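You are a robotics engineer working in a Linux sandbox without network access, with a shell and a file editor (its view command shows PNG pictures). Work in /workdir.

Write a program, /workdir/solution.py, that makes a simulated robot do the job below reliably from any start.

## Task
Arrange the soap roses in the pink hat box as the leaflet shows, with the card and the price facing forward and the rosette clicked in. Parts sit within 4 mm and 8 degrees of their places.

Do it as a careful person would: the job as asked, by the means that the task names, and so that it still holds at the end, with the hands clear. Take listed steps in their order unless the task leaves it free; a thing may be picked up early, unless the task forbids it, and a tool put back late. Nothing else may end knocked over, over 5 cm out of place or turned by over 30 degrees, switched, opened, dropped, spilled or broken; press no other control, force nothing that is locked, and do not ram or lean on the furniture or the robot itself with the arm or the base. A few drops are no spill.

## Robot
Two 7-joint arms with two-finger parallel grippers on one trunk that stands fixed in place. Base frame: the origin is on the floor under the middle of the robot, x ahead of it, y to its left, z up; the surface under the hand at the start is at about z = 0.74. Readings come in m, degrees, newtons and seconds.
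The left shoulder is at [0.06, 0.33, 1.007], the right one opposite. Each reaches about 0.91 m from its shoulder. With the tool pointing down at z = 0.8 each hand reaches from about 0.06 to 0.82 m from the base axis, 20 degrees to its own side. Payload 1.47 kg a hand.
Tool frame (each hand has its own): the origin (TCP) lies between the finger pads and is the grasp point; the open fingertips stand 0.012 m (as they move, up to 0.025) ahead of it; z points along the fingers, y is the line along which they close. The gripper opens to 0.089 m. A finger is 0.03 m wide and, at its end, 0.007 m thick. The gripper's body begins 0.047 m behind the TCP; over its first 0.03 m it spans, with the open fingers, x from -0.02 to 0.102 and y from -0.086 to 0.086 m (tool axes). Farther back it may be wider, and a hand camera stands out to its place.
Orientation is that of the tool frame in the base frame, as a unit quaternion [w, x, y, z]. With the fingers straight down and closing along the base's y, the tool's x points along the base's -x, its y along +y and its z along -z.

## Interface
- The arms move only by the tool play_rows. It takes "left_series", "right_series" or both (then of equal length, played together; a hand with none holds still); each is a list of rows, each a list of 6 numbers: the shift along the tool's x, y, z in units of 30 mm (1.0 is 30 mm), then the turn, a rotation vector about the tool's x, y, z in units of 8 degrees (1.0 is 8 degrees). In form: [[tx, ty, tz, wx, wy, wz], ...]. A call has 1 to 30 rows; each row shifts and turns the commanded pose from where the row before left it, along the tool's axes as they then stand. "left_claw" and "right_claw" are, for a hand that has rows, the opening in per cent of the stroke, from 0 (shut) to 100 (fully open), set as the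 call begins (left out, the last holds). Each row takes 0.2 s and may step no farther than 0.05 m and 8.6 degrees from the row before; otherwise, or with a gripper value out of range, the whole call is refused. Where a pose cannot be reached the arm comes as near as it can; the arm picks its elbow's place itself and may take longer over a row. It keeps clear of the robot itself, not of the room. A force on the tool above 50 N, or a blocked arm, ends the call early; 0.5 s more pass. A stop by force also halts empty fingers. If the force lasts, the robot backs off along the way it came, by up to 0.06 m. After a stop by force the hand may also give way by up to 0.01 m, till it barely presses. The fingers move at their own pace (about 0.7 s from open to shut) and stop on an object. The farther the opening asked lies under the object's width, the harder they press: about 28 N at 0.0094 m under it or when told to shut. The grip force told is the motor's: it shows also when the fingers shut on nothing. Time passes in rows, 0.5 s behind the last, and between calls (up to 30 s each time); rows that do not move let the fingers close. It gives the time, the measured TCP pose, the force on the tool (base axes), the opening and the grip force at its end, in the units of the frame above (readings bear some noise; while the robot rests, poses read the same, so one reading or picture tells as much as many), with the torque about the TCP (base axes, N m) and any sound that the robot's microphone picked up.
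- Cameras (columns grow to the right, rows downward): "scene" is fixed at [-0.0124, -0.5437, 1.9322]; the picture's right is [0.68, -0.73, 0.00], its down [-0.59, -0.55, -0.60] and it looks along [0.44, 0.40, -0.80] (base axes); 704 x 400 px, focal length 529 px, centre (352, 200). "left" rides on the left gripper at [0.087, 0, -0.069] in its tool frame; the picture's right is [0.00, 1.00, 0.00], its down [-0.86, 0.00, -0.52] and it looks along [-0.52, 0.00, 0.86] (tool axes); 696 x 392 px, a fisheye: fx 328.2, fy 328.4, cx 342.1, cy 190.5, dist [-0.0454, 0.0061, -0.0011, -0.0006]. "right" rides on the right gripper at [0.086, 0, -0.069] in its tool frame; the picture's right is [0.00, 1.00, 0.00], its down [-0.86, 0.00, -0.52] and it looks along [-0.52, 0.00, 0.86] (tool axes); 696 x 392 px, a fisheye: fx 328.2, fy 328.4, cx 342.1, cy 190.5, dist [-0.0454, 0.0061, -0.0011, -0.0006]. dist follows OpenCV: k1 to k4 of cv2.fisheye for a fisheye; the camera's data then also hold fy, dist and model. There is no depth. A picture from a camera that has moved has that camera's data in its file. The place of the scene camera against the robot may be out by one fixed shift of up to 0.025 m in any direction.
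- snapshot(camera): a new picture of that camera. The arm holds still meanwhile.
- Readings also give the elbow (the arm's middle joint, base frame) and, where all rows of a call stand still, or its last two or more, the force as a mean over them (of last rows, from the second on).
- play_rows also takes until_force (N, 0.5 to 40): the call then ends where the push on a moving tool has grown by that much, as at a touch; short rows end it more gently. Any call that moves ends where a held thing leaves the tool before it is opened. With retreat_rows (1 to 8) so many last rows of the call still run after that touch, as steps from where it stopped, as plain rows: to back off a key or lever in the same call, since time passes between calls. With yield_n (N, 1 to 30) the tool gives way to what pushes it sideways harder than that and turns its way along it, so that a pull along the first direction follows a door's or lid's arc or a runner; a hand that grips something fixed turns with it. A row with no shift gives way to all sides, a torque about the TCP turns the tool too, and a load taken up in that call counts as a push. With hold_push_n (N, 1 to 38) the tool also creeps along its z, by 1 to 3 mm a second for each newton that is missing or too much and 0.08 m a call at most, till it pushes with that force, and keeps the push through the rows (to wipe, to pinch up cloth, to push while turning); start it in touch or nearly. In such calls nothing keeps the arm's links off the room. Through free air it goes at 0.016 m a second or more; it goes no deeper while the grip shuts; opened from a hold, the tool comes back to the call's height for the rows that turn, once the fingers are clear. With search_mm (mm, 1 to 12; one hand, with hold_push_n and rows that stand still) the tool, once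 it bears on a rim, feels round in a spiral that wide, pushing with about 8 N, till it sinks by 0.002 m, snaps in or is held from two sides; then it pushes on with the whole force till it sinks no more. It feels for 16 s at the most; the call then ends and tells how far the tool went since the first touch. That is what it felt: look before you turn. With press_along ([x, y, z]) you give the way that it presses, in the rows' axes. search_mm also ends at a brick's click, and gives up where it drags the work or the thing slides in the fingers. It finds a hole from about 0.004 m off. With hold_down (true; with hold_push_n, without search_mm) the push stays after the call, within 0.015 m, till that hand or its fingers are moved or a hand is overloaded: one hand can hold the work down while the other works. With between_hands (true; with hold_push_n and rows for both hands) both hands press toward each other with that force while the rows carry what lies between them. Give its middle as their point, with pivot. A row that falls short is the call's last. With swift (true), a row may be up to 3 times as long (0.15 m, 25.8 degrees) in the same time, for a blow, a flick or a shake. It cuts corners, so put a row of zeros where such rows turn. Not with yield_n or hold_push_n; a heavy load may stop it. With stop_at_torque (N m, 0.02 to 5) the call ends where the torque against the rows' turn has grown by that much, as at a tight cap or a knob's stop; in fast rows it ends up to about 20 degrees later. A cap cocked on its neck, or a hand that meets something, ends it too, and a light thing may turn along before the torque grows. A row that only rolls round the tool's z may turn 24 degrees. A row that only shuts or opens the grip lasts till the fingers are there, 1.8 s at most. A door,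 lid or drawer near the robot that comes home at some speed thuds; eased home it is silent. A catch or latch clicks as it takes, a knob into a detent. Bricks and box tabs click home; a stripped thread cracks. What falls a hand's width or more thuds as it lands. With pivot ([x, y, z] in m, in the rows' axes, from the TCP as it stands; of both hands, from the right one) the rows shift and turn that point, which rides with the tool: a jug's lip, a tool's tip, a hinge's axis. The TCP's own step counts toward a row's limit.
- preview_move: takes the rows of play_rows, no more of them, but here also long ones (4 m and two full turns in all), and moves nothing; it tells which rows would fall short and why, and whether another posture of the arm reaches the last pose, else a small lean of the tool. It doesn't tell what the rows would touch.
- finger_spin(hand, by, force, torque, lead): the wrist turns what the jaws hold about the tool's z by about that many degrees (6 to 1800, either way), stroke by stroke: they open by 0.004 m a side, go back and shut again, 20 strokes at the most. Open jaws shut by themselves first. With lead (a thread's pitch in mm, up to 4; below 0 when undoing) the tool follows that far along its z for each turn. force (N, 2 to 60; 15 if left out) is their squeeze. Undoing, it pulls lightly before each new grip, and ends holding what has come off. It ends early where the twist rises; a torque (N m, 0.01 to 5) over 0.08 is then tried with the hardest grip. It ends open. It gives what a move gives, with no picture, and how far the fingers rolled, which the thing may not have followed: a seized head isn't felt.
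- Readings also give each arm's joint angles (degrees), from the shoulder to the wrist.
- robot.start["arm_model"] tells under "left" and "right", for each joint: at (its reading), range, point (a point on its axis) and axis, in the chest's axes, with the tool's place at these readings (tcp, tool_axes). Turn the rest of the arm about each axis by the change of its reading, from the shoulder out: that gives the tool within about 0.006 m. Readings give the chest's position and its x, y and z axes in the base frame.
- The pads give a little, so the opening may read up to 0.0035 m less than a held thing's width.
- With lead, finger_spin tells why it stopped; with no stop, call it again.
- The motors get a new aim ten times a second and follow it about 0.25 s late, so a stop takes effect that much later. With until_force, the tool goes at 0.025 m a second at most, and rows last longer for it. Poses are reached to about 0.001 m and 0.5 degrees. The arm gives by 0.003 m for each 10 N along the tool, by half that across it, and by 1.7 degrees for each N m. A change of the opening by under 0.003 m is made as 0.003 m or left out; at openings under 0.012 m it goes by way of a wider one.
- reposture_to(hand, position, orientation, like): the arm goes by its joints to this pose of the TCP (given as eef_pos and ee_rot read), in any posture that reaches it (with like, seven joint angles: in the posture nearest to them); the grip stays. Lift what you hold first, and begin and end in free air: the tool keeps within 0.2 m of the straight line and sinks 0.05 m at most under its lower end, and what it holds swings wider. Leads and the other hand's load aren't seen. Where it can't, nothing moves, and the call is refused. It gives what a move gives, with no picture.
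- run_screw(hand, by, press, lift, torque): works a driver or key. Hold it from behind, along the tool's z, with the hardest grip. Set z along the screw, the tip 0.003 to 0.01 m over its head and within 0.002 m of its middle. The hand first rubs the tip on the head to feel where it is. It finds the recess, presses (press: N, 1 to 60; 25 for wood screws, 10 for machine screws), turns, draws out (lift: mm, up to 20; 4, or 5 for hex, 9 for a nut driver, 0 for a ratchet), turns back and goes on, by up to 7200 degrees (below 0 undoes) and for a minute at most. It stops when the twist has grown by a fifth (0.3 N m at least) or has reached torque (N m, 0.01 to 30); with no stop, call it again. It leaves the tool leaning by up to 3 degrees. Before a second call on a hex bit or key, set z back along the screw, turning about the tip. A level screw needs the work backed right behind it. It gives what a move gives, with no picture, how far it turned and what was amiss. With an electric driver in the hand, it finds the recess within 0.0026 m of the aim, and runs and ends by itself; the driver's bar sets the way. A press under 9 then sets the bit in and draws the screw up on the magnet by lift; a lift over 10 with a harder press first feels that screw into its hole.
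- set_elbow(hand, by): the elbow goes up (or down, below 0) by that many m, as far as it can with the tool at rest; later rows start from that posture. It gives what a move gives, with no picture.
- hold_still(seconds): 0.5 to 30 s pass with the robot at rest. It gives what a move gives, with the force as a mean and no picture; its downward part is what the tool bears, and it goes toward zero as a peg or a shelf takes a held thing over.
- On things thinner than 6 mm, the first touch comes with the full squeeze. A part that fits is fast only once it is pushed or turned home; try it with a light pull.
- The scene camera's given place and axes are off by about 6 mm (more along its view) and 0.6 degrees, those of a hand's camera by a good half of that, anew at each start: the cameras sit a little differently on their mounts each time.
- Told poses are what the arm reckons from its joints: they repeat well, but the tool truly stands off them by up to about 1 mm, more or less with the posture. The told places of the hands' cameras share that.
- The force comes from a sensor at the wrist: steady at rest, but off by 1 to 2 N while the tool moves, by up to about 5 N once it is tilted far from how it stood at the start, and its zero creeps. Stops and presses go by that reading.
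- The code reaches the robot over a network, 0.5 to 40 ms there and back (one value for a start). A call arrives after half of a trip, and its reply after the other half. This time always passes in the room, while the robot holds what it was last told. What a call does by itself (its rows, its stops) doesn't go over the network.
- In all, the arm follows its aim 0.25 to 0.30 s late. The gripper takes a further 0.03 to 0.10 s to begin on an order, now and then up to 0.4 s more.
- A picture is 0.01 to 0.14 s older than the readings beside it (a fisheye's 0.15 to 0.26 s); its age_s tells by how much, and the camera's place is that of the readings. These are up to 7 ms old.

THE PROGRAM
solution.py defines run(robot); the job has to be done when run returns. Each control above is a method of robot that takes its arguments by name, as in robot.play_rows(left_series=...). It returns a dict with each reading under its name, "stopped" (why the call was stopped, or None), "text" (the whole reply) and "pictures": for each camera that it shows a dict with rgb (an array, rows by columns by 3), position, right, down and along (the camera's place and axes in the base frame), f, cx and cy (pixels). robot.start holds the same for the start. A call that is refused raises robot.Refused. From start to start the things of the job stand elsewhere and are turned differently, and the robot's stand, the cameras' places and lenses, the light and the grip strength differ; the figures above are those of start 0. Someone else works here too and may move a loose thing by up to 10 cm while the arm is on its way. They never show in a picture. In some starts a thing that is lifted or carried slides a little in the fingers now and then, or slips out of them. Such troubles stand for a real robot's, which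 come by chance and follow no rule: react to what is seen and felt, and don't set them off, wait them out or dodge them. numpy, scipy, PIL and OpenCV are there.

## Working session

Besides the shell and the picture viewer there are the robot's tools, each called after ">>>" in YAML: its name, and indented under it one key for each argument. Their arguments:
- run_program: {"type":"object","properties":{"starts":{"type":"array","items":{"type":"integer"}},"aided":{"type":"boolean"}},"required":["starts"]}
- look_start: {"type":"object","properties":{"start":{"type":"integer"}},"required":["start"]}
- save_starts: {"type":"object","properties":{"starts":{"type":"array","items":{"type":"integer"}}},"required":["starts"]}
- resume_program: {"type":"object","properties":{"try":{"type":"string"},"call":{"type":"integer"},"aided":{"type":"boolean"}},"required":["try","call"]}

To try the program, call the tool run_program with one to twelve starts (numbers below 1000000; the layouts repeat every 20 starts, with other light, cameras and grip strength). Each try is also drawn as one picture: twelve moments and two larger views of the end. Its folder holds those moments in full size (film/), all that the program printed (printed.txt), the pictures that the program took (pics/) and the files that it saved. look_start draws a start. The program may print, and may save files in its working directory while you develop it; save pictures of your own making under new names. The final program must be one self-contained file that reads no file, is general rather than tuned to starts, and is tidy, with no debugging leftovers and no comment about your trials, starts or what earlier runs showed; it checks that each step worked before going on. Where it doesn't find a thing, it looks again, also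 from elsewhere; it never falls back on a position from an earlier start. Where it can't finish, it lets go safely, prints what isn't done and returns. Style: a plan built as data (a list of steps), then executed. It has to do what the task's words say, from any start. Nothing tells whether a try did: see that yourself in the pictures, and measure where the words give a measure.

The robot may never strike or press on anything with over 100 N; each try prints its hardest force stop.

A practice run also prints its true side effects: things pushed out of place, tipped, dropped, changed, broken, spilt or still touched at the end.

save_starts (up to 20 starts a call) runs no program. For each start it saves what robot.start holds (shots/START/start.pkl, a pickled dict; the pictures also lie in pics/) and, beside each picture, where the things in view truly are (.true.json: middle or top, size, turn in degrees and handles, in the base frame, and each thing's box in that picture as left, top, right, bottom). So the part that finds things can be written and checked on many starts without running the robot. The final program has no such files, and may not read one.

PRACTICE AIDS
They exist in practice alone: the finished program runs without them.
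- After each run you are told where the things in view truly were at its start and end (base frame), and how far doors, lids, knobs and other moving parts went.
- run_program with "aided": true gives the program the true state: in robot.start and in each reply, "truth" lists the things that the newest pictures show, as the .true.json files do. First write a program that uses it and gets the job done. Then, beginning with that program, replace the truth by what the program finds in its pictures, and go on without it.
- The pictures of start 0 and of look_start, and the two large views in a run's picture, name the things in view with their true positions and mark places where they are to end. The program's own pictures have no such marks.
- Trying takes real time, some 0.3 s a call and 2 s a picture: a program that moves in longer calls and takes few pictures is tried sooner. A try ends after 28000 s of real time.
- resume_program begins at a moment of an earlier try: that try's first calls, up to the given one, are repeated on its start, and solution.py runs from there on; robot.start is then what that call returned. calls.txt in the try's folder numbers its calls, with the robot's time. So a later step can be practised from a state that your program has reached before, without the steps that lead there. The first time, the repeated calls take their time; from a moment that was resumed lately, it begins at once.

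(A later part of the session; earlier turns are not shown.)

>>> run_program:
  starts: [70,71,72,73,74,75,76,77,78,79,80,82]
  aided: true

```text
start 70: the program ran to its end; ended at 2104 s after 1456 calls; force stops 0; side effects: none; picture: runs/026_start70/film.png
truly, at the start (base frame, m): pink hat box middle [0.615, 0.015, 0.781], turned -86.0 degrees; green foam riser middle [0.495, -0.175, 0.777], turned -10.0 degrees; pink soap rose middle [0.677, -0.367, 0.759], turned -145.0 degrees; cream soap rose middle [0.442, -0.036, 0.759], turned -49.0 degrees; pink soap rose middle [0.788, 0.287, 0.753], turned -26.0 degrees; cream soap rose middle [0.632, 0.426, 0.759], turned -146.0 degrees; pink soap rose middle [0.343, 0.287, 0.759], turned -160.0 degrees; cream soap rose middle [0.789, 0.359, 0.759], turned -157.0 degrees; pink soap rose middle [0.701, 0.324, 0.789], turned -93.0 degrees; cream soap rose middle [0.624, 0.194, 0.789], turned -93.0 degrees; pink soap rose middle [0.529, -0.373, 0.759], turned -94.0 degrees; cream soap rose middle [0.634, 0.328, 0.789], turned -93.0 degrees; red soap rose middle [0.563, 0.265, 0.789], turned -93.0 degrees; red soap rose middle [0.539, 0.467, 0.759], turned -28.0 degrees; red soap rose middle [0.39, 0.101, 0.759], turned 16.0 degrees; red soap rose middle [0.693, 0.19, 0.789], turned -93.0 degrees
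truly, at the end (base frame, m): pink hat box middle [0.609, 0.014, 0.781], turned -86.0 degrees; green foam riser middle [0.615, 0.015, 0.839], turned -14.0 degrees; pink soap rose middle [0.535, 0.008, 0.827], turned 65.0 degrees; cream soap rose middle [0.646, -0.06, 0.827], turned 113.0 degrees; pink soap rose middle [0.681, -0.029, 0.827], turned 125.0 degrees; cream soap rose middle [0.554, -0.037, 0.827], turned 20.0 degrees; pink soap rose middle [0.585, 0.089, 0.827], turned 112.0 degrees; cream soap rose middle [0.548, 0.057, 0.827], turned 20.0 degrees; pink soap rose middle [0.674, 0.063, 0.827], turned -142.0 degrees; cream soap rose middle [0.696, 0.022, 0.827], turned -127.0 degrees; pink soap rose middle [0.596, -0.064, 0.827], turned 83.0 degrees; cream soap rose middle [0.635, 0.093, 0.827], turned -119.0 degrees; red soap rose middle [0.65, -0.008, 0.861], turned -31.0 degrees; red soap rose middle [0.574, 0.01, 0.861], turned 26.0 degrees; red soap rose middle [0.606, -0.026, 0.861], turned 125.0 degrees; red soap rose middle [0.647, 0.04, 0.861], turned -79.0 degrees
146 rosette in its socket: the rosette lay badly and was moved to a free spot
405 pink rose in outer hole 5: the pink rose is not where it was expected
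703 cream rose in outer hole 2: the cream rose slipped out of the fingers
811 pink rose in outer hole 5: the pink rose lay badly and was moved to a free spot
918 pink rose in outer hole 5: the pink rose slipped out of the fingers
1150 red rose in inner hole 2: the red rose slipped out of the fingers
1255 red rose in inner hole 2: the red rose slipped out of the fingers
1307 red rose in inner hole 2: the red rose slipped out of the fingers
1456 end: sim 2104 s, real 2822 s, of it robot 2559 s

start 71: the program did not end by itself; ended at 101 s after 88 calls; force stops 0; side effects: none; picture: runs/026_start71/film.png
truly, at the start (base frame, m): pink hat box middle [0.622, 0.045, 0.781], turned -93.0 degrees; green foam riser middle [0.416, 0.034, 0.769], turned 97.0 degrees; pink soap rose middle [0.529, -0.146, 0.767], turned -148.0 degrees; cream soap rose middle [0.318, 0.153, 0.759], turned 134.0 degrees; pink soap rose middle [0.8, 0.307, 0.759], turned -134.0 degrees; cream soap rose middle [0.68, 0.446, 0.759], turned -148.0 degrees; pink soap rose middle [0.395, -0.125, 0.759], turned 79.0 degrees; cream soap rose middle [0.398, 0.298, 0.759], turned 98.0 degrees; pink soap rose middle [0.701, 0.342, 0.789], turned -90.0 degrees; cream soap rose middle [0.632, 0.207, 0.789], turned -90.0 degrees; pink soap rose middle [0.664, -0.369, 0.759], turned -146.0 degrees; cream soap rose middle [0.406, 0.164, 0.759], turned -177.0 degrees; red soap rose middle [0.566, 0.275, 0.789], turned -90.0 degrees; red soap rose middle [0.455, 0.413, 0.759], turned -103.0 degrees; red soap rose middle [0.556, 0.421, 0.759], turned -156.0 degrees; red soap rose middle [0.701, 0.208, 0.789], turned -90.0 degrees
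truly, at the end (base frame, m): pink hat box middle [0.622, 0.045, 0.781], turned -93.0 degrees; green foam riser middle [0.416, 0.034, 0.769], turned 97.0 degrees; pink soap rose middle [0.529, -0.146, 0.767], turned -148.0 degrees; cream soap rose middle [0.318, 0.153, 0.759], turned 134.0 degrees; pink soap rose middle [0.8, 0.307, 0.759], turned -134.0 degrees; cream soap rose middle [0.68, 0.446, 0.759], turned -148.0 degrees; pink soap rose middle [0.395, -0.125, 0.759], turned 79.0 degrees; cream soap rose middle [0.398, 0.298, 0.759], turned 98.0 degrees; pink soap rose middle [0.701, 0.342, 0.789], turned -90.0 degrees; cream soap rose middle [0.632, 0.207, 0.789], turned -90.0 degrees; pink soap rose middle [0.664, -0.369, 0.759], turned -146.0 degrees; cream soap rose middle [0.406, 0.164, 0.759], turned -177.0 degrees; red soap rose middle [0.566, 0.275, 0.789], turned -90.0 degrees; red soap rose middle [0.455, 0.413, 0.759], turned -103.0 degrees; red soap rose middle [0.556, 0.421, 0.759], turned -156.0 degrees; red soap rose middle [0.701, 0.208, 0.789], turned -90.0 degrees

start 72: the program ran to its end; ended at 1719 s after 1200 calls; force stops 0; side effects: none; picture: runs/026_start72/film.png
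truly, at the start (base frame, m): pink hat box middle [0.612, 0.08, 0.781], turned 94.0 degrees; green foam riser middle [0.388, -0.256, 0.769], turned 78.0 degrees; pink soap rose middle [0.795, -0.223, 0.759], turned -51.0 degrees; cream soap rose middle [0.5, 0.325, 0.789], turned -90.0 degrees; pink soap rose middle [0.699, 0.324, 0.789], turned -90.0 degrees; cream soap rose middle [0.385, 0.44, 0.759], turned -146.0 degrees; pink soap rose middle [0.423, 0.051, 0.759], turned -142.0 degrees; cream soap rose middle [0.778, 0.357, 0.759], turned 137.0 degrees; pink soap rose middle [0.739, 0.488, 0.759], turned 29.0 degrees; cream soap rose middle [0.632, 0.256, 0.789], turned -90.0 degrees; pink soap rose middle [0.349, -0.125, 0.759], turned -101.0 degrees; cream soap rose middle [0.646, 0.508, 0.759], turned 71.0 degrees; red soap rose middle [0.283, 0.255, 0.759], turned 41.0 degrees; red soap rose middle [0.403, 0.197, 0.759], turned 149.0 degrees; red soap rose middle [0.566, 0.257, 0.789], turned -90.0 degrees; red soap rose middle [0.507, 0.469, 0.759], turned -13.0 degrees
truly, at the end (base frame, m): pink hat box middle [0.584, 0.097, 0.781], turned -92.0 degrees; green foam riser middle [0.591, 0.098, 0.839], turned 124.0 degrees; pink soap rose middle [0.562, 0.026, 0.827], turned 177.0 degrees; cream soap rose middle [0.616, 0.168, 0.827], turned -73.0 degrees; pink soap rose middle [0.653, 0.14, 0.827], turned -96.0 degrees; cream soap rose middle [0.524, 0.051, 0.827], turned 46.0 degrees; pink soap rose middle [0.651, 0.051, 0.827], turned 69.0 degrees; cream soap rose middle [0.528, 0.148, 0.827], turned 106.0 degrees; pink soap rose middle [0.511, 0.097, 0.827], turned 34.0 degrees; cream soap rose middle [0.666, 0.094, 0.827], turned -86.0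 degrees; pink soap rose middle [0.568, 0.174, 0.827], turned 136.0 degrees; cream soap rose middle [0.613, 0.024, 0.827], turned -26.0 degrees; red soap rose middle [0.581, 0.138, 0.861], turned -171.0 degrees; red soap rose middle [0.62, 0.079, 0.861], turned -171.0 degrees; red soap rose middle [0.622, 0.123, 0.861], turned -98.0 degrees; red soap rose middle [0.575, 0.06, 0.861], turned 111.0 degrees
533 cream rose in outer hole 4: the left hand has no room to look
713 cream rose in outer hole 2: the cream rose slipped out of the fingers
1200 end: sim 1719 s, real 2419 s, of it robot 2231 s

start 73: the program ran to its end; ended at 1428 s after 990 calls; force stops 0; side effects: none; picture: runs/026_start73/film.png
truly, at the start (base frame, m): pink hat box middle [0.61, 0.02, 0.781], turned -99.0 degrees; green foam riser middle [0.568, -0.173, 0.777], turned -90.0 degrees; pink soap rose middle [0.311, -0.133, 0.759], turned 105.0 degrees; cream soap rose middle [0.427, 0.1, 0.759], turned 125.0 degrees; pink soap rose middle [0.773, 0.456, 0.759], turned -74.0 degrees; cream soap rose middle [0.5, 0.342, 0.789], turned -90.0 degrees; pink soap rose middle [0.389, 0.443, 0.759], turned -62.0 degrees; cream soap rose middle [0.789, 0.274, 0.759], turned 149.0 degrees; pink soap rose middle [0.785, 0.369, 0.759], turned -165.0 degrees; cream soap rose middle [0.365, 0.186, 0.759], turned -86.0 degrees; pink soap rose middle [0.773, -0.341, 0.759], turned 91.0 degrees; cream soap rose middle [0.633, 0.341, 0.789], turned -90.0 degrees; red soap rose middle [0.601, 0.473, 0.759], turned -133.0 degrees; red soap rose middle [0.565, 0.341, 0.789], turned -90.0 degrees; red soap rose middle [0.566, 0.207, 0.789], turned -90.0 degrees; red soap rose middle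 [0.701, 0.207, 0.789], turned -90.0 degrees
truly, at the end (base frame, m): pink hat box middle [0.604, 0.021, 0.781], turned -98.0 degrees; green foam riser middle [0.61, 0.019, 0.839], turned -98.0 degrees; pink soap rose middle [0.682, 0.056, 0.827], turned -174.0 degrees; cream soap rose middle [0.625, -0.06, 0.827], turned -8.0 degrees; pink soap rose middle [0.575, -0.052, 0.827], turned 112.0 degrees; cream soap rose middle [0.646, 0.088, 0.827], turned -20.0 degrees; pink soap rose middle [0.531, 0.031, 0.827], turned 16.0 degrees; cream soap rose middle [0.541, -0.019, 0.827], turned -80.0 degrees; pink soap rose middle [0.668, -0.037, 0.827], turned -128.0 degrees; cream soap rose middle [0.552, 0.075, 0.827], turned 125.0 degrees; pink soap rose middle [0.596, 0.099, 0.827], turned 100.0 degrees; cream soap rose middle [0.691, 0.009, 0.827], turned -140.0 degrees; red soap rose middle [0.569, 0.025, 0.861], turned 5.0 degrees; red soap rose middle [0.602, 0.06, 0.861], turned -44.0 degrees; red soap rose middle [0.646, 0.04, 0.861], turned -104.0 degrees; red soap rose middle [0.639, -0.01, 0.861], turned -128.0 degrees
990 end: sim 1428 s, real 2077 s, of it robot 1920 s

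start 74: the program did not end by itself; ended at 100 s after 89 calls; force stops 0; side effects: none; picture: runs/026_start74/film.png
truly, at the start (base frame, m): pink hat box middle [0.623, 0.018, 0.781], turned -93.0 degrees; green foam riser middle [0.498, -0.162, 0.777], turned -89.0 degrees; pink soap rose middle [0.694, -0.137, 0.789], turned -89.0 degrees; cream soap rose middle [0.393, 0.217, 0.759], turned -113.0 degrees; pink soap rose middle [0.699, 0.274, 0.789], turned -90.0 degrees; cream soap rose middle [0.411, 0.383, 0.759], turned 42.0 degrees; pink soap rose middle [0.5, 0.208, 0.789], turned -90.0 degrees; cream soap rose middle [0.292, 0.211, 0.759], turned -128.0 degrees; pink soap rose middle [0.682, 0.453, 0.759], turned -6.0 degrees; cream soap rose middle [0.632, 0.207, 0.789], turned -90.0 degrees; pink soap rose middle [0.704, -0.369, 0.759], turned 84.0 degrees; cream soap rose middle [0.789, 0.415, 0.759], turned 161.0 degrees; red soap rose middle [0.591, 0.448, 0.759], turned 170.0 degrees; red soap rose middle [0.421, 0.033, 0.759], turned 52.0 degrees; red soap rose middle [0.513, 0.454, 0.759], turned 21.0 degrees; red soap rose middle [0.775, 0.315, 0.759], turned 78.0 degrees
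truly, at the end (base frame, m): pink hat box middle [0.623, 0.018, 0.781], turned -93.0 degrees; green foam riser middle [0.498, -0.162, 0.777], turned -89.0 degrees; pink soap rose middle [0.694, -0.137, 0.789], turned -89.0 degrees; cream soap rose middle [0.393, 0.217, 0.759], turned -113.0 degrees; pink soap rose middle [0.699, 0.274, 0.789], turned -90.0 degrees; cream soap rose middle [0.411, 0.383, 0.759], turned 42.0 degrees; pink soap rose middle [0.5, 0.208, 0.789], turned -90.0 degrees; cream soap rose middle [0.292, 0.211, 0.759], turned -128.0 degrees; pink soap rose middle [0.682, 0.453, 0.759], turned -6.0 degrees; cream soap rose middle [0.632, 0.207, 0.789], turned -90.0 degrees; pink soap rose middle [0.704, -0.369, 0.759], turned 84.0 degrees; cream soap rose middle [0.789, 0.415, 0.759], turned 161.0 degrees; red soap rose middle [0.591, 0.448, 0.759], turned 170.0 degrees; red soap rose middle [0.421, 0.033, 0.759], turned 52.0 degrees; red soap rose middle [0.513, 0.454, 0.759], turned 21.0 degrees; red soap rose middle [0.775, 0.315, 0.759], turned 78.0 degrees

start 75: the program ran to its end; ended at 1641 s after 1162 calls; force stops 0; side effects: none; picture: runs/026_start75/film.png
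truly, at the start (base frame, m): pink hat box middle [0.599, 0.007, 0.781], turned 179.0 degrees; green foam riser middle [0.568, -0.173, 0.777], turned -90.0 degrees; pink soap rose middle [0.61, -0.377, 0.759], turned -18.0 degrees; cream soap rose middle [0.386, 0.177, 0.759], turned -136.0 degrees; pink soap rose middle [0.393, 0.441, 0.753], turned -128.0 degrees; cream soap rose middle [0.739, 0.45, 0.759], turned -111.0 degrees; pink soap rose middle [0.5, 0.208, 0.789], turned -90.0 degrees; cream soap rose middle [0.632, 0.274, 0.789], turned -90.0 degrees; pink soap rose middle [0.626, 0.441, 0.759], turned 14.0 degrees; cream soap rose middle [0.632, 0.206, 0.789], turned -90.0 degrees; pink soap rose middle [0.834, -0.286, 0.759], turned -132.0 degrees; cream soap rose middle [0.633, 0.341, 0.789], turned -90.0 degrees; red soap rose middle [0.498, 0.447, 0.759], turned -74.0 degrees; red soap rose middle [0.772, 0.286, 0.759], turned -138.0 degrees; red soap rose middle [0.795, 0.362, 0.759], turned -144.0 degrees; red soap rose middle [0.701, 0.207, 0.789], turned -90.0 degrees
truly, at the end (base frame, m): pink hat box middle [0.586, -0.003, 0.781], turned -89.0 degrees; green foam riser middle [0.592, -0.004, 0.839], turned -89.0 degrees; pink soap rose middle [0.566, 0.073, 0.827], turned -83.0 degrees; cream soap rose middle [0.526, 0.041, 0.827], turned 61.0 degrees; pink soap rose middle [0.512, -0.005, 0.827], turned 133.0 degrees; cream soap rose middle [0.528, -0.051, 0.827], turned 20.0 degrees; pink soap rose middle [0.658, 0.044, 0.827], turned -70.0 degrees; cream soap rose middle [0.615, 0.074, 0.827], turned -71.0 degrees; pink soap rose middle [0.569, -0.08, 0.827], turned 90.0 degrees; cream soap rose middle [0.674, -0.001, 0.827],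 turned -130.0 degrees; pink soap rose middle [0.659, -0.05, 0.827], turned -43.0 degrees; cream soap rose middle [0.62, -0.079, 0.827], turned -179.0 degrees; red soap rose middle [0.58, -0.043, 0.861], turned -103.0 degrees; red soap rose middle [0.627, -0.025, 0.861], turned 169.0 degrees; red soap rose middle [0.552, -0.002, 0.861], turned 61.0 degrees; red soap rose middle [0.627, 0.018, 0.861], turned -119.0 degrees
891 red rose in inner hole 2: the fingers met something at the red rose
957 red rose in inner hole 1: the red rose slipped out of the fingers
1162 end: sim 1641 s, real 2295 s, of it robot 2120 s

start 76: the program ran to its end; ended at 1573 s after 1083 calls; force stops 0; side effects: none; picture: runs/026_start76/film.png
truly, at the start (base frame, m): pink hat box middle [0.634, 0.012, 0.781], turned -91.0 degrees; green foam riser middle [0.585, -0.192, 0.777], turned -90.0 degrees; pink soap rose middle [0.317, -0.175, 0.759], turned 19.0 degrees; cream soap rose middle [0.5, 0.275, 0.789], turned -90.0 degrees; pink soap rose middle [0.856, 0.294, 0.759], turned 102.0 degrees; cream soap rose middle [0.5, 0.342, 0.789], turned -90.0 degrees; pink soap rose middle [0.412, 0.144, 0.759], turned -90.0 degrees; cream soap rose middle [0.632, 0.274, 0.789], turned -90.0 degrees; pink soap rose middle [0.584, 0.452, 0.759], turned -141.0 degrees; cream soap rose middle [0.691, 0.438, 0.759], turned 141.0 degrees; pink soap rose middle [0.805, -0.364, 0.759], turned -99.0 degrees; cream soap rose middle [0.49, 0.469, 0.759], turned 81.0 degrees; red soap rose middle [0.368, 0.335, 0.759], turned 107.0 degrees; red soap rose middle [0.391, 0.217, 0.759], turned -99.0 degrees; red soap rose middle [0.382, 0.025, 0.759], turned 92.0 degrees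; red soap rose middle [0.701, 0.207, 0.789], turned -90.0 degrees
truly, at the end (base frame, m): pink hat box middle [0.623, 0.065, 0.781], turned -104.0 degrees; green foam riser middle [0.63, 0.063, 0.839], turned -104.0 degrees; pink soap rose middle [0.679, 0.007, 0.827], turned -159.0 degrees; cream soap rose middle [0.67, 0.132, 0.827], turned -26.0 degrees; pink soap rose middle [0.553, 0.085, 0.827], turned 12.0 degrees; cream soap rose middle [0.635, -0.011, 0.827], turned 100.0 degrees; pink soap rose middle [0.701, 0.096, 0.827], turned -50.0 degrees; cream soap rose middle [0.705, 0.048, 0.827], turned -86.0 degrees; pink soap rose middle [0.587, 0.0, 0.827], turned 82.0 degrees; cream soap rose middle [0.582, 0.125, 0.827], turned 105.0 degrees; pink soap rose middle [0.624, 0.144, 0.827], turned 130.0 degrees; cream soap rose middle [0.557, 0.037, 0.827], turned 93.0 degrees; red soap rose middle [0.589, 0.072, 0.861], turned 106.0 degrees; red soap rose middle [0.607, 0.028, 0.861], turned 95.0 degrees; red soap rose middle [0.625, 0.104, 0.861], turned 82.0 degrees; red soap rose middle [0.658, 0.034, 0.861], turned -74.0 degrees
768 red rose in inner hole 4: the box is not in sight
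1083 end: sim 1573 s, real 2226 s, of it robot 2051 s

start 77: the program ran to its end; ended at 1830 s after 1291 calls; force stops 0; side effects: none; picture: runs/026_start77/film.png
truly, at the start (base frame, m): pink hat box middle [0.625, 0.023, 0.781], turned -103.0 degrees; green foam riser middle [0.568, -0.213, 0.777], turned -95.0 degrees; pink soap rose middle [0.467, -0.242, 0.767], turned 156.0 degrees; cream soap rose middle [0.42, 0.456, 0.759], turned -49.0 degrees; pink soap rose middle [0.353, 0.033, 0.759], turned -140.0 degrees; cream soap rose middle [0.5, 0.342, 0.789], turned -90.0 degrees; pink soap rose middle [0.5, 0.208, 0.789], turned -90.0 degrees; cream soap rose middle [0.786, 0.341, 0.759], turned -124.0 degrees; pink soap rose middle [0.701, 0.342, 0.789], turned -90.0 degrees; cream soap rose middle [0.632, 0.207, 0.789], turned -90.0 degrees; pink soap rose middle [0.383, -0.074, 0.759], turned 44.0 degrees; cream soap rose middle [0.308, 0.213, 0.759], turned -131.0 degrees; red soap rose middle [0.764, 0.464, 0.759], turned -177.0 degrees; red soap rose middle [0.641, 0.431, 0.759], turned 47.0 degrees; red soap rose middle [0.566, 0.208, 0.789], turned -90.0 degrees; red soap rose middle [0.701, 0.208, 0.789], turned -90.0 degrees
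truly, at the end (base frame, m): pink hat box middle [0.625, 0.028, 0.781], turned -103.0 degrees; green foam riser middle [0.632, 0.028, 0.839], turned -31.0 degrees; pink soap rose middle [0.59, -0.037, 0.827], turned -103.0 degrees; cream soap rose middle [0.557, -0.002, 0.827], turned 155.0 degrees; pink soap rose middle [0.685, -0.033, 0.827], turned 71.0 degrees; cream soap rose middle [0.674, 0.095, 0.827], turned -73.0 degrees; pink soap rose middle [0.706, 0.058, 0.827], turned 143.0 degrees; cream soap rose middle [0.638, -0.054, 0.827], turned -13.0 degrees; pink soap rose middle [0.624, 0.107, 0.827], turned -101.0 degrees; cream soap rose middle [0.71, 0.009, 0.827], turned -109.0 degrees; pink soap rose middle [0.553, 0.045, 0.827], turned 107.0 degrees; cream soap rose middle [0.524, 0.033, 0.753], turned 23.0 degrees; red soap rose middle [0.591, 0.036, 0.861], turned 86.0 degrees; red soap rose middle [0.611, -0.008, 0.861], turned 107.0 degrees; red soap rose middle [0.671, 0.042, 0.861], turned -61.0 degrees; red soap rose middle [0.659, -0.004, 0.861], turned -121.0 degrees
340 pink rose in outer hole 5: the right hand has no room to look
487 pink rose in outer hole 3: the pink rose slipped out of the fingers
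541 cream rose in outer hole 10: the cream rose slipped out of the fingers
768 cream rose in outer hole 10: it is not in sight
809 cream rose in outer hole 10: it is not in sight
847 cream rose in outer hole 10: it is not in sight
885 cream rose in outer hole 10: it is not in sight
923 cream rose in outer hole 10: it is not in sight
1149 red rose in inner hole 1: the red rose slipped out of the fingers
1291 not done: cream rose in outer hole 10
1291 end: sim 1830 s, real 2614 s, of it robot 2350 s

start 78: the program ran to its end; ended at 1653 s after 1170 calls; force stops 0; side effects: none; picture: runs/026_start78/film.png
truly, at the start (base frame, m): pink hat box middle [0.631, -0.038, 0.781], turned -97.0 degrees; green foam riser middle [0.438, -0.222, 0.774], turned 7.0 degrees; pink soap rose middle [0.604, -0.248, 0.767], turned -175.0 degrees; cream soap rose middle [0.34, 0.254, 0.759], turned 71.0 degrees; pink soap rose middle [0.699, 0.224, 0.789], turned -90.0 degrees; cream soap rose middle [0.422, 0.225, 0.759], turned 1.0 degrees; pink soap rose middle [0.5, 0.158, 0.789], turned -90.0 degrees; cream soap rose middle [0.794, 0.251, 0.759], turned 161.0 degrees; pink soap rose middle [0.578, 0.413, 0.759], turned 68.0 degrees; cream soap rose middle [0.453, -0.048, 0.759], turned -27.0 degrees; pink soap rose middle [0.533, -0.42, 0.759], turned 53.0 degrees; cream soap rose middle [0.633, 0.291, 0.789], turned -90.0 degrees; red soap rose middle [0.695, 0.419, 0.759], turned 156.0 degrees; red soap rose middle [0.384, 0.345, 0.759], turned 108.0 degrees; red soap rose middle [0.398, 0.092, 0.759], turned 164.0 degrees; red soap rose middle [0.701, 0.157, 0.789], turned -90.0 degrees
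truly, at the end (base frame, m): pink hat box middle [0.578, -0.107, 0.781], turned -107.0 degrees; green foam riser middle [0.585, -0.11, 0.839], turned 37.0 degrees; pink soap rose middle [0.582, -0.033, 0.827], turned 89.0 degrees; cream soap rose middle [0.509, -0.136, 0.827], turned 55.0 degrees; pink soap rose middle [0.632, -0.174, 0.827], turned -89.0 degrees; cream soap rose middle [0.536, -0.048, 0.827], turned 103.0 degrees; pink soap rose middle [0.656, -0.085, 0.827], turned -65.0 degrees; cream soap rose middle [0.583, -0.186, 0.827], turned -4.0 degrees; pink soap rose middle [0.508, -0.088, 0.827], turned 21.0 degrees; cream soap rose middle [0.63, -0.047, 0.827], turned -4.0 degrees; pink soap rose middle [0.538, -0.175, 0.827], turned 19.0 degrees; cream soap rose middle [0.66, -0.134, 0.827], turned -137.0 degrees; red soap rose middle [0.545, -0.1, 0.861], turned 19.0 degrees; red soap rose middle [0.562, -0.144, 0.861], turned 43.0 degrees; red soap rose middle [0.61, -0.143, 0.861], turned 31.0 degrees; red soap rose middle [0.618, -0.102, 0.861], turned -70.0 degrees
148 rosette in its socket: the left hand has no room to look
1170 end: sim 1652 s, real 2328 s, of it robot 2146 s

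start 79: the program ran to its end; ended at 3188 s after 2315 calls; force stops 0; side effects: none; picture: runs/026_start79/film.png
truly, at the start (base frame, m): pink hat box middle [0.618, 0.05, 0.781], turned -92.0 degrees; green foam riser middle [0.558, -0.157, 0.777], turned -93.0 degrees; pink soap rose middle [0.8, -0.232, 0.759], turned 74.0 degrees; cream soap rose middle [0.383, 0.022, 0.759], turned 79.0 degrees; pink soap rose middle [0.789, 0.326, 0.759], turned 104.0 degrees; cream soap rose middle [0.705, 0.45, 0.759], turned -147.0 degrees; pink soap rose middle [0.42, 0.399, 0.759], turned -176.0 degrees; cream soap rose middle [0.632, 0.274, 0.789], turned -90.0 degrees; pink soap rose middle [0.701, 0.342, 0.789], turned -90.0 degrees; cream soap rose middle [0.632, 0.207, 0.789], turned -90.0 degrees; pink soap rose middle [0.407, -0.394, 0.759], turned 119.0 degrees; cream soap rose middle [0.594, 0.434, 0.759], turned 145.0 degrees; red soap rose middle [0.268, 0.122, 0.759], turned -111.0 degrees; red soap rose middle [0.512, 0.416, 0.759], turned 132.0 degrees; red soap rose middle [0.566, 0.208, 0.789], turned -90.0 degrees; red soap rose middle [0.418, 0.133, 0.759], turned 13.0 degrees
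truly, at the end (base frame, m): pink hat box middle [0.604, 0.138, 0.781], turned -116.0 degrees; green foam riser middle [0.61, 0.135, 0.839], turned -115.0 degrees; pink soap rose middle [0.622, 0.214, 0.827], turned 84.0 degrees; cream soap rose middle [0.599, 0.06, 0.827], turned -27.0 degrees; pink soap rose middle [0.644, 0.066, 0.827], turned 93.0 degrees; cream soap rose middle [0.531, 0.122, 0.827], turned 22.0 degrees; pink soap rose middle [0.556, 0.082, 0.827], turned 38.0 degrees; cream soap rose middle [0.666, 0.193, 0.827], turned -90.0 degrees; pink soap rose middle [0.687, 0.15, 0.827], turned -102.0 degrees; cream soap rose middle [0.678, 0.101, 0.827], turned -162.0 degrees; pink soap rose middle [0.539, 0.171, 0.827], turned 8.0 degrees; cream soap rose middle [0.572, 0.205, 0.827], turned 95.0 degrees; red soap rose middle [0.255, 0.412, 0.776], turned 112.0 degrees; red soap rose middle [0.369, -0.284, 0.753], turned -78.0 degrees; red soap rose middle [0.643, 0.144, 0.861], turned -107.0 degrees; red soap rose middle [0.373, -0.075, 0.781], turned -103.0 degrees
219 price in its pocket: the price slipped out of the fingers
258 price in its pocket: it is not in sight
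296 price in its pocket: it is not in sight
334 price in its pocket: it is not in sight
372 price in its pocket: it is not in sight
410 price in its pocket: it is not in sight
1029 red rose in inner hole 3: the box is not in sight
1041 red rose in inner hole 5: the box is not in sight
1149 red rose in inner hole 2: the box is not in sight
1161 red rose in inner hole 1: the box is not in sight
1272 red rose in inner hole 3: the box is not in sight
1284 red rose in inner hole 5: the box is not in sight
1347 red rose in inner hole 2: the red rose lay badly and was moved to a free spot
1406 red rose in inner hole 1: the red rose lay badly and was moved to a free spot
1463 red rose in inner hole 3: the red rose lay badly and was moved to a free spot
1520 red rose in inner hole 5: the red rose lay badly and was moved to a free spot
1578 red rose in inner hole 2: the red rose lay badly and was moved to a free spot
1629 red rose in inner hole 1: the red rose slipped out of the fingers
1685 red rose in inner hole 3: the red rose lay badly and was moved to a free spot
1740 red rose in inner hole 5: the red rose lay badly and was moved to a free spot
1839 red rose in inner hole 2: the box is not in sight
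1851 red rose in inner hole 1: the box is not in sight
1923 red rose in inner hole 3: the red rose lay badly and was moved to a free spot
1981 red rose in inner hole 5: the red rose lay badly and was moved to a free spot
2078 red rose in inner hole 2: the box is not in sight
2090 red rose in inner hole 1: the box is not in sight
2195 red rose in inner hole 3: the box is not in sight
2207 red rose in inner hole 5: the box is not in sight
2210 red rose in inner hole 2: the red rose slipped out of the fingers
2306 red rose in inner hole 1: the box is not in sight
2315 not done: price in its pocket
2315 not done: red rose in inner hole 3
2315 not done: red rose in inner hole 5
2315 not done: red rose in inner hole 2
2315 not done: red rose in inner hole 1
2315 not done: card in the tube
2315 not done: audit
2315 end: sim 3188 s, real 3757 s, of it robot 3369 s

start 80: the program ran to its end; ended at 1486 s after 1034 calls; force stops 0; side effects: none; picture: runs/026_start80/film.png
truly, at the start (base frame, m): pink hat box middle [0.616, 0.036, 0.781], turned -81.0 degrees; green foam riser middle [0.38, -0.041, 0.769], turned 19.0 degrees; pink soap rose middle [0.456, -0.395, 0.759], turned -27.0 degrees; cream soap rose middle [0.332, 0.179, 0.759], turned -52.0 degrees; pink soap rose middle [0.784, 0.373, 0.759], turned 36.0 degrees; cream soap rose middle [0.393, 0.387, 0.759], turned 89.0 degrees; pink soap rose middle [0.496, 0.207, 0.789], turned -91.0 degrees; cream soap rose middle [0.582, 0.447, 0.759], turned -171.0 degrees; pink soap rose middle [0.7, 0.337, 0.789], turned -91.0 degrees; cream soap rose middle [0.628, 0.203, 0.789], turned -91.0 degrees; pink soap rose middle [0.321, -0.188, 0.759], turned 44.0 degrees; cream soap rose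 middle [0.407, 0.305, 0.756], turned 159.0 degrees; red soap rose middle [0.564, 0.273, 0.789], turned -91.0 degrees; red soap rose middle [0.564, 0.339, 0.789], turned -91.0 degrees; red soap rose middle [0.563, 0.205, 0.789], turned -91.0 degrees; red soap rose middle [0.683, 0.446, 0.759], turned 169.0 degrees
truly, at the end (base frame, m): pink hat box middle [0.611, 0.038, 0.781], turned -81.0 degrees; green foam riser middle [0.617, 0.038, 0.839], turned 63.0 degrees; pink soap rose middle [0.54, 0.024, 0.827], turned 62.0 degrees; cream soap rose middle [0.631, 0.118, 0.827], turned 178.0 degrees; pink soap rose middle [0.58, 0.11, 0.827], turned 141.0 degrees; cream soap rose middle [0.561, -0.018, 0.827], turned 58.0 degrees; pink soap rose middle [0.675, 0.095, 0.827], turned -130.0 degrees; cream soap rose middle [0.547, 0.076, 0.827], turned 9.0 degrees; pink soap rose middle [0.69, 0.002, 0.827], turned -108.0 degrees; cream soap rose middle [0.698, 0.052, 0.827], turned -75.0 degrees; pink soap rose middle [0.607, -0.041, 0.827], turned 118.0 degrees; cream soap rose middle [0.653, -0.033, 0.827], turned -171.0 degrees; red soap rose middle [0.655, 0.02, 0.861], turned -50.0 degrees; red soap rose middle [0.597, 0.073, 0.861], turned -172.0 degrees; red soap rose middle [0.648, 0.066, 0.861], turned -159.0 degrees; red soap rose middle [0.578, 0.029, 0.861], turned 43.0 degrees
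684 pink rose in outer hole 1: the pink rose slipped out of the fingers
1034 end: sim 1486 s, real 2091 s, of it robot 1966 s

start 82: the program ran to its end; ended at 1455 s after 1033 calls; force stops 1, the hardest at 50 N; side effects: none; picture: runs/026_start82/film.png
truly, at the start (base frame, m): pink hat box middle [0.603, -0.021, 0.781], turned -87.0 degrees; green foam riser middle [0.319, -0.169, 0.769], turned 101.0 degrees; pink soap rose middle [0.701, -0.198, 0.789], turned -90.0 degrees; cream soap rose middle [0.588, 0.411, 0.759], turned 72.0 degrees; pink soap rose middle [0.557, 0.377, 0.756], turned 42.0 degrees; cream soap rose middle [0.38, 0.373, 0.753], turned -71.0 degrees; pink soap rose middle [0.376, 0.154, 0.759], turned -24.0 degrees; cream soap rose middle [0.632, 0.224, 0.789], turned -90.0 degrees; pink soap rose middle [0.369, 0.259, 0.759], turned 133.0 degrees; cream soap rose middle [0.632, 0.156, 0.789], turned -90.0 degrees; pink soap rose middle [0.78, -0.284, 0.759], turned 47.0 degrees; cream soap rose middle [0.687, 0.392, 0.759], turned 31.0 degrees; red soap rose middle [0.567, 0.225, 0.789], turned -90.0 degrees; red soap rose middle [0.388, -0.013, 0.759], turned 106.0 degrees; red soap rose middle [0.566, 0.157, 0.789], turned -90.0 degrees; red soap rose middle [0.789, 0.305, 0.759], turned -89.0 degrees
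truly, at the end (base frame, m): pink hat box middle [0.597, -0.02, 0.781], turned -86.0 degrees; green foam riser middle [0.604, -0.021, 0.839], turned 130.0 degrees; pink soap rose middle [0.665, 0.032, 0.827], turned -41.0 degrees; cream soap rose middle [0.536, 0.024, 0.827], turned 45.0 degrees; pink soap rose middle [0.671, -0.064, 0.827], turned -8.0 degrees; cream soap rose middle [0.546, -0.069, 0.827], turned -158.0 degrees; pink soap rose middle [0.583, -0.098, 0.827], turned 67.0 degrees; cream soap rose middle [0.624, 0.058, 0.827], turned -140.0 degrees; pink soap rose middle [0.523, -0.025, 0.827], turned 172.0 degrees; cream soap rose middle [0.684, -0.016, 0.827], turned -79.0 degrees; pink soap rose middle [0.573, 0.055, 0.827], turned -116.0 degrees; cream soap rose middle [0.634, -0.095, 0.827], turned 39.0 degrees; red soap rose middle [0.639, -0.043, 0.861], turned -69.0 degrees; red soap rose middle [0.586, 0.016, 0.861], turned 75.0 degrees; red soap rose middle [0.636, 0.006, 0.861], turned -92.0 degrees; red soap rose middle [0.563, -0.021, 0.861], turned 43.0 degrees
329 pink rose in outer hole 5: the pink rose is not where it was expected
1033 end: sim 1455 s, real 2106 s, of it robot 1937 s
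```

```bash
cd /workdir
for s in 71 74; do echo == $s; ls runs/026_start$s; tail -5 runs/026_start$s/log.txt | cut -c1-200; tail -5 runs/026_start$s/printed.txt; tail -3 runs/026_start$s/calls.txt; done; free -m; grep -h AUDIT runs/026_*/log.txt | cut -c1-330; grep -h -B1 -A1 "passed its limit" runs/026_*/log.txt | cut -c1-250
```

```text
== 71
calls.txt
film
film.png
log.txt
pics
printed.txt
solution.py
truth.txt
[65 70s 72r] CAL [0.6286 0.045  0.8097] [ 1.5494  0.6039 -0.7013]
[88 101s 101r] CAL [0.6273 0.0452 0.8103] [ 1.739  -0.5663  1.6411]
86 99.6 s reposture_to
87 100.7 s hold_still
88 100.7 s snapshot
== 74
calls.txt
film
film.png
log.txt
pics
printed.txt
solution.py
truth.txt
[64 67s 69r] CAL [0.6298 0.0178 0.8098] [ 2.4849 -1.4281 -1.0193]
[89 100s 101r] CAL [0.6298 0.0181 0.8107] [-2.5382 -2.2238  2.6718]
87 98.8 s reposture_to
88 99.8 s hold_still
89 99.8 s snapshot
               total        used        free      shared  buff/cache   available
Mem:            3984         333        3681          13         187        3651
Swap:              0           0           0
[1453 2098s 2818r] AUDIT rosette off [ 0.4 -4.7  0.1] deg [-0.4  2.   3.7]
[1453 2098s 2818r] AUDIT price off [ 0.9 -4.8  3.4] deg [-0.2  1.  -2.5]
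[1453 2098s 2818r] AUDIT card off [ -8.8 -23.9  22. ] deg [24.5 10.  20.2]
[1453 2098s 2818r] AUDIT box az -177 [('pink hat box', [0.609, 0.014, 0.781], -86.0, 0), ('green foam riser', [0.615, 0.015, 0.839], -14.0, 0)]
[1198 1714s 2416r] AUDIT rosette off [1.2 0.5 1.1] deg [-1.9  1.8 -0.2]
[1198 1714s 2416r] AUDIT price off [-0.6  1.8  2.1] deg [-3.4 -4.4 -2.5]
[1198 1714s 2417r] AUDIT card off [-17.2  28.2  14. ] deg [-0.  10.1  7. ]
[1198 1714s 2417r] AUDIT box az 177 [('pink hat box', [0.584, 0.097, 0.781], -92.0, 0), ('green foam riser', [0.591, 0.098, 0.839], 124.0, 0)]
[987 1423s 2073r] AUDIT rosette off [-0.2  0.3  1.2] deg [-0.9  1.1  0.6]
[987 1423s 2073r] AUDIT card off [ 2.1  4.5 -0.7] deg [3.4 9.4 5.2]
[987 1423s 2073r] AUDIT price off [-3.8 -0.8  0.2] deg [-1.2 -3.4 -1.5]
[987 1423s 2073r] AUDIT box az 172 [('pink hat box', [0.604, 0.021, 0.781], -98.0, 0), ('green foam riser', [0.61, 0.019, 0.839], -98.0, 0)]
[1159 1635s 2291r] AUDIT rosette off [ 1.2 -3.6  0.1] deg [-0.3  2.  -2.1]
[1159 1635s 2291r] AUDIT price off [ 6.2 -2.   4.1] deg [-16.5  16.8  -1.8]
[1159 1635s 2291r] AUDIT card off [ 2.1 -0.2 -4.7] deg [2.1 7.1 1. ]
[1159 1635s 2291r] AUDIT box az 180 [('pink hat box', [0.586, -0.003, 0.781], -89.0, 0), ('green foam riser', [0.592, -0.004, 0.839], -89.0, 0)]
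[1080 1567s 2222r] AUDIT rosette off [0.2 0.6 1.6] deg [-1.9  1.6 -0.3]
[1080 1567s 2223r] AUDIT card off [-16.1 -18.1  27.4] deg [-22.6   3.4   8.6]
[1080 1567s 2223r] AUDIT price off [-4.1  0.1  0.5] deg [-1.5 -3.1 -1.4]
[1080 1567s 2223r] AUDIT box az 166 [('pink hat box', [0.623, 0.065, 0.781], -104.0, 0), ('green foam riser', [0.63, 0.063, 0.839], -104.0, 0)]
[1288 1824s 2611r] AUDIT rosette off [ 1.8 -0.1  2.7] deg [ -9.    2.9 -46.5]
[1288 1824s 2611r] AUDIT price off [-3.8 -1.4  0.8] deg [-0.4 -1.9 -0.6]
[1288 1824s 2611r] AUDIT card off [-3.  10.  -4.7] deg [11.6 19.8  7.8]
[1288 1824s 2611r] AUDIT box az 166 [('pink hat box', [0.625, 0.028, 0.781], -103.0, 0), ('green foam riser', [0.632, 0.028, 0.839], -31.0, 0)]
[1168 1648s 2326r] AUDIT rosette off [ 0.1  1.1 -0.1] deg [ 4.   1.8 -1.7]
[1168 1648s 2326r] AUDIT price off [-4.4  2.7  1. ] deg [-1.1 -5.8 -2.4]
[1168 1648s 2326r] AUDIT card off [-13.4  15.8   3.3] deg [ 0.5 10.1 17.4]
[1168 1648s 2326r] AUDIT box az 163 [('pink hat box', [0.578, -0.107, 0.781], -107.0, 0), ('green foam riser', [0.585, -0.11, 0.839], 37.0, 0)]
[1031 1480s 2087r] AUDIT rosette off [ 1.2  2.7 -0.9] deg [-2.   4.5  2.9]
[1031 1480s 2087r] AUDIT price off [-1.9 -0.1  7.4] deg [-24.1  25.3   0.5]
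[1031 1480s 2088r] AUDIT card off [-15.7  14.2  27.5] deg [ 23.6   7.5 -11.2]
[1031 1480s 2088r] AUDIT box az -169 [('pink hat box', [0.611, 0.038, 0.781], -81.0, 0), ('green foam riser', [0.617, 0.038, 0.839], 63.0, 0)]
[1030 1448s 2102r] AUDIT rosette off [-0.3 -3.8  0.5] deg [-3.   2.4  2.2]
[1030 1448s 2102r] AUDIT price off [ 1.7 -2.9  2. ] deg [ 0.3 -1.7 -3.3]
[1030 1448s 2103r] AUDIT card off [-16.3  21.2  23. ] deg [-12.    6.1  -9.4]
[1030 1448s 2103r] AUDIT box az -178 [('pink hat box', [0.597, -0.02, 0.781], -86.0, 0), ('green foam riser', [0.604, -0.021, 0.839], 130.0, 0)]
[136 173s 271r]   fit fit_0136_1.jpg satin at [ 0.4442 -0.385   0.7704] moved [-0.2  0.   0.3] [0.7 1.3 0.1] match [[0.92, 0.76, 0.86], [0.96, 0.95, 0.95]] true-est pink soap rose [256.8 187.   18.6]
[139 178s 276r]   stop: play_rows stopped in row 1 (right hand): the force on the tool passed its limit at 50 N (the readings are from after the stop); the commanded pose is now the measured one None [0.2, -0.6, -0.3] [0.1, -0.3, -0.3]
[139 178s 276r]   claw right 0.0 0.0067
```

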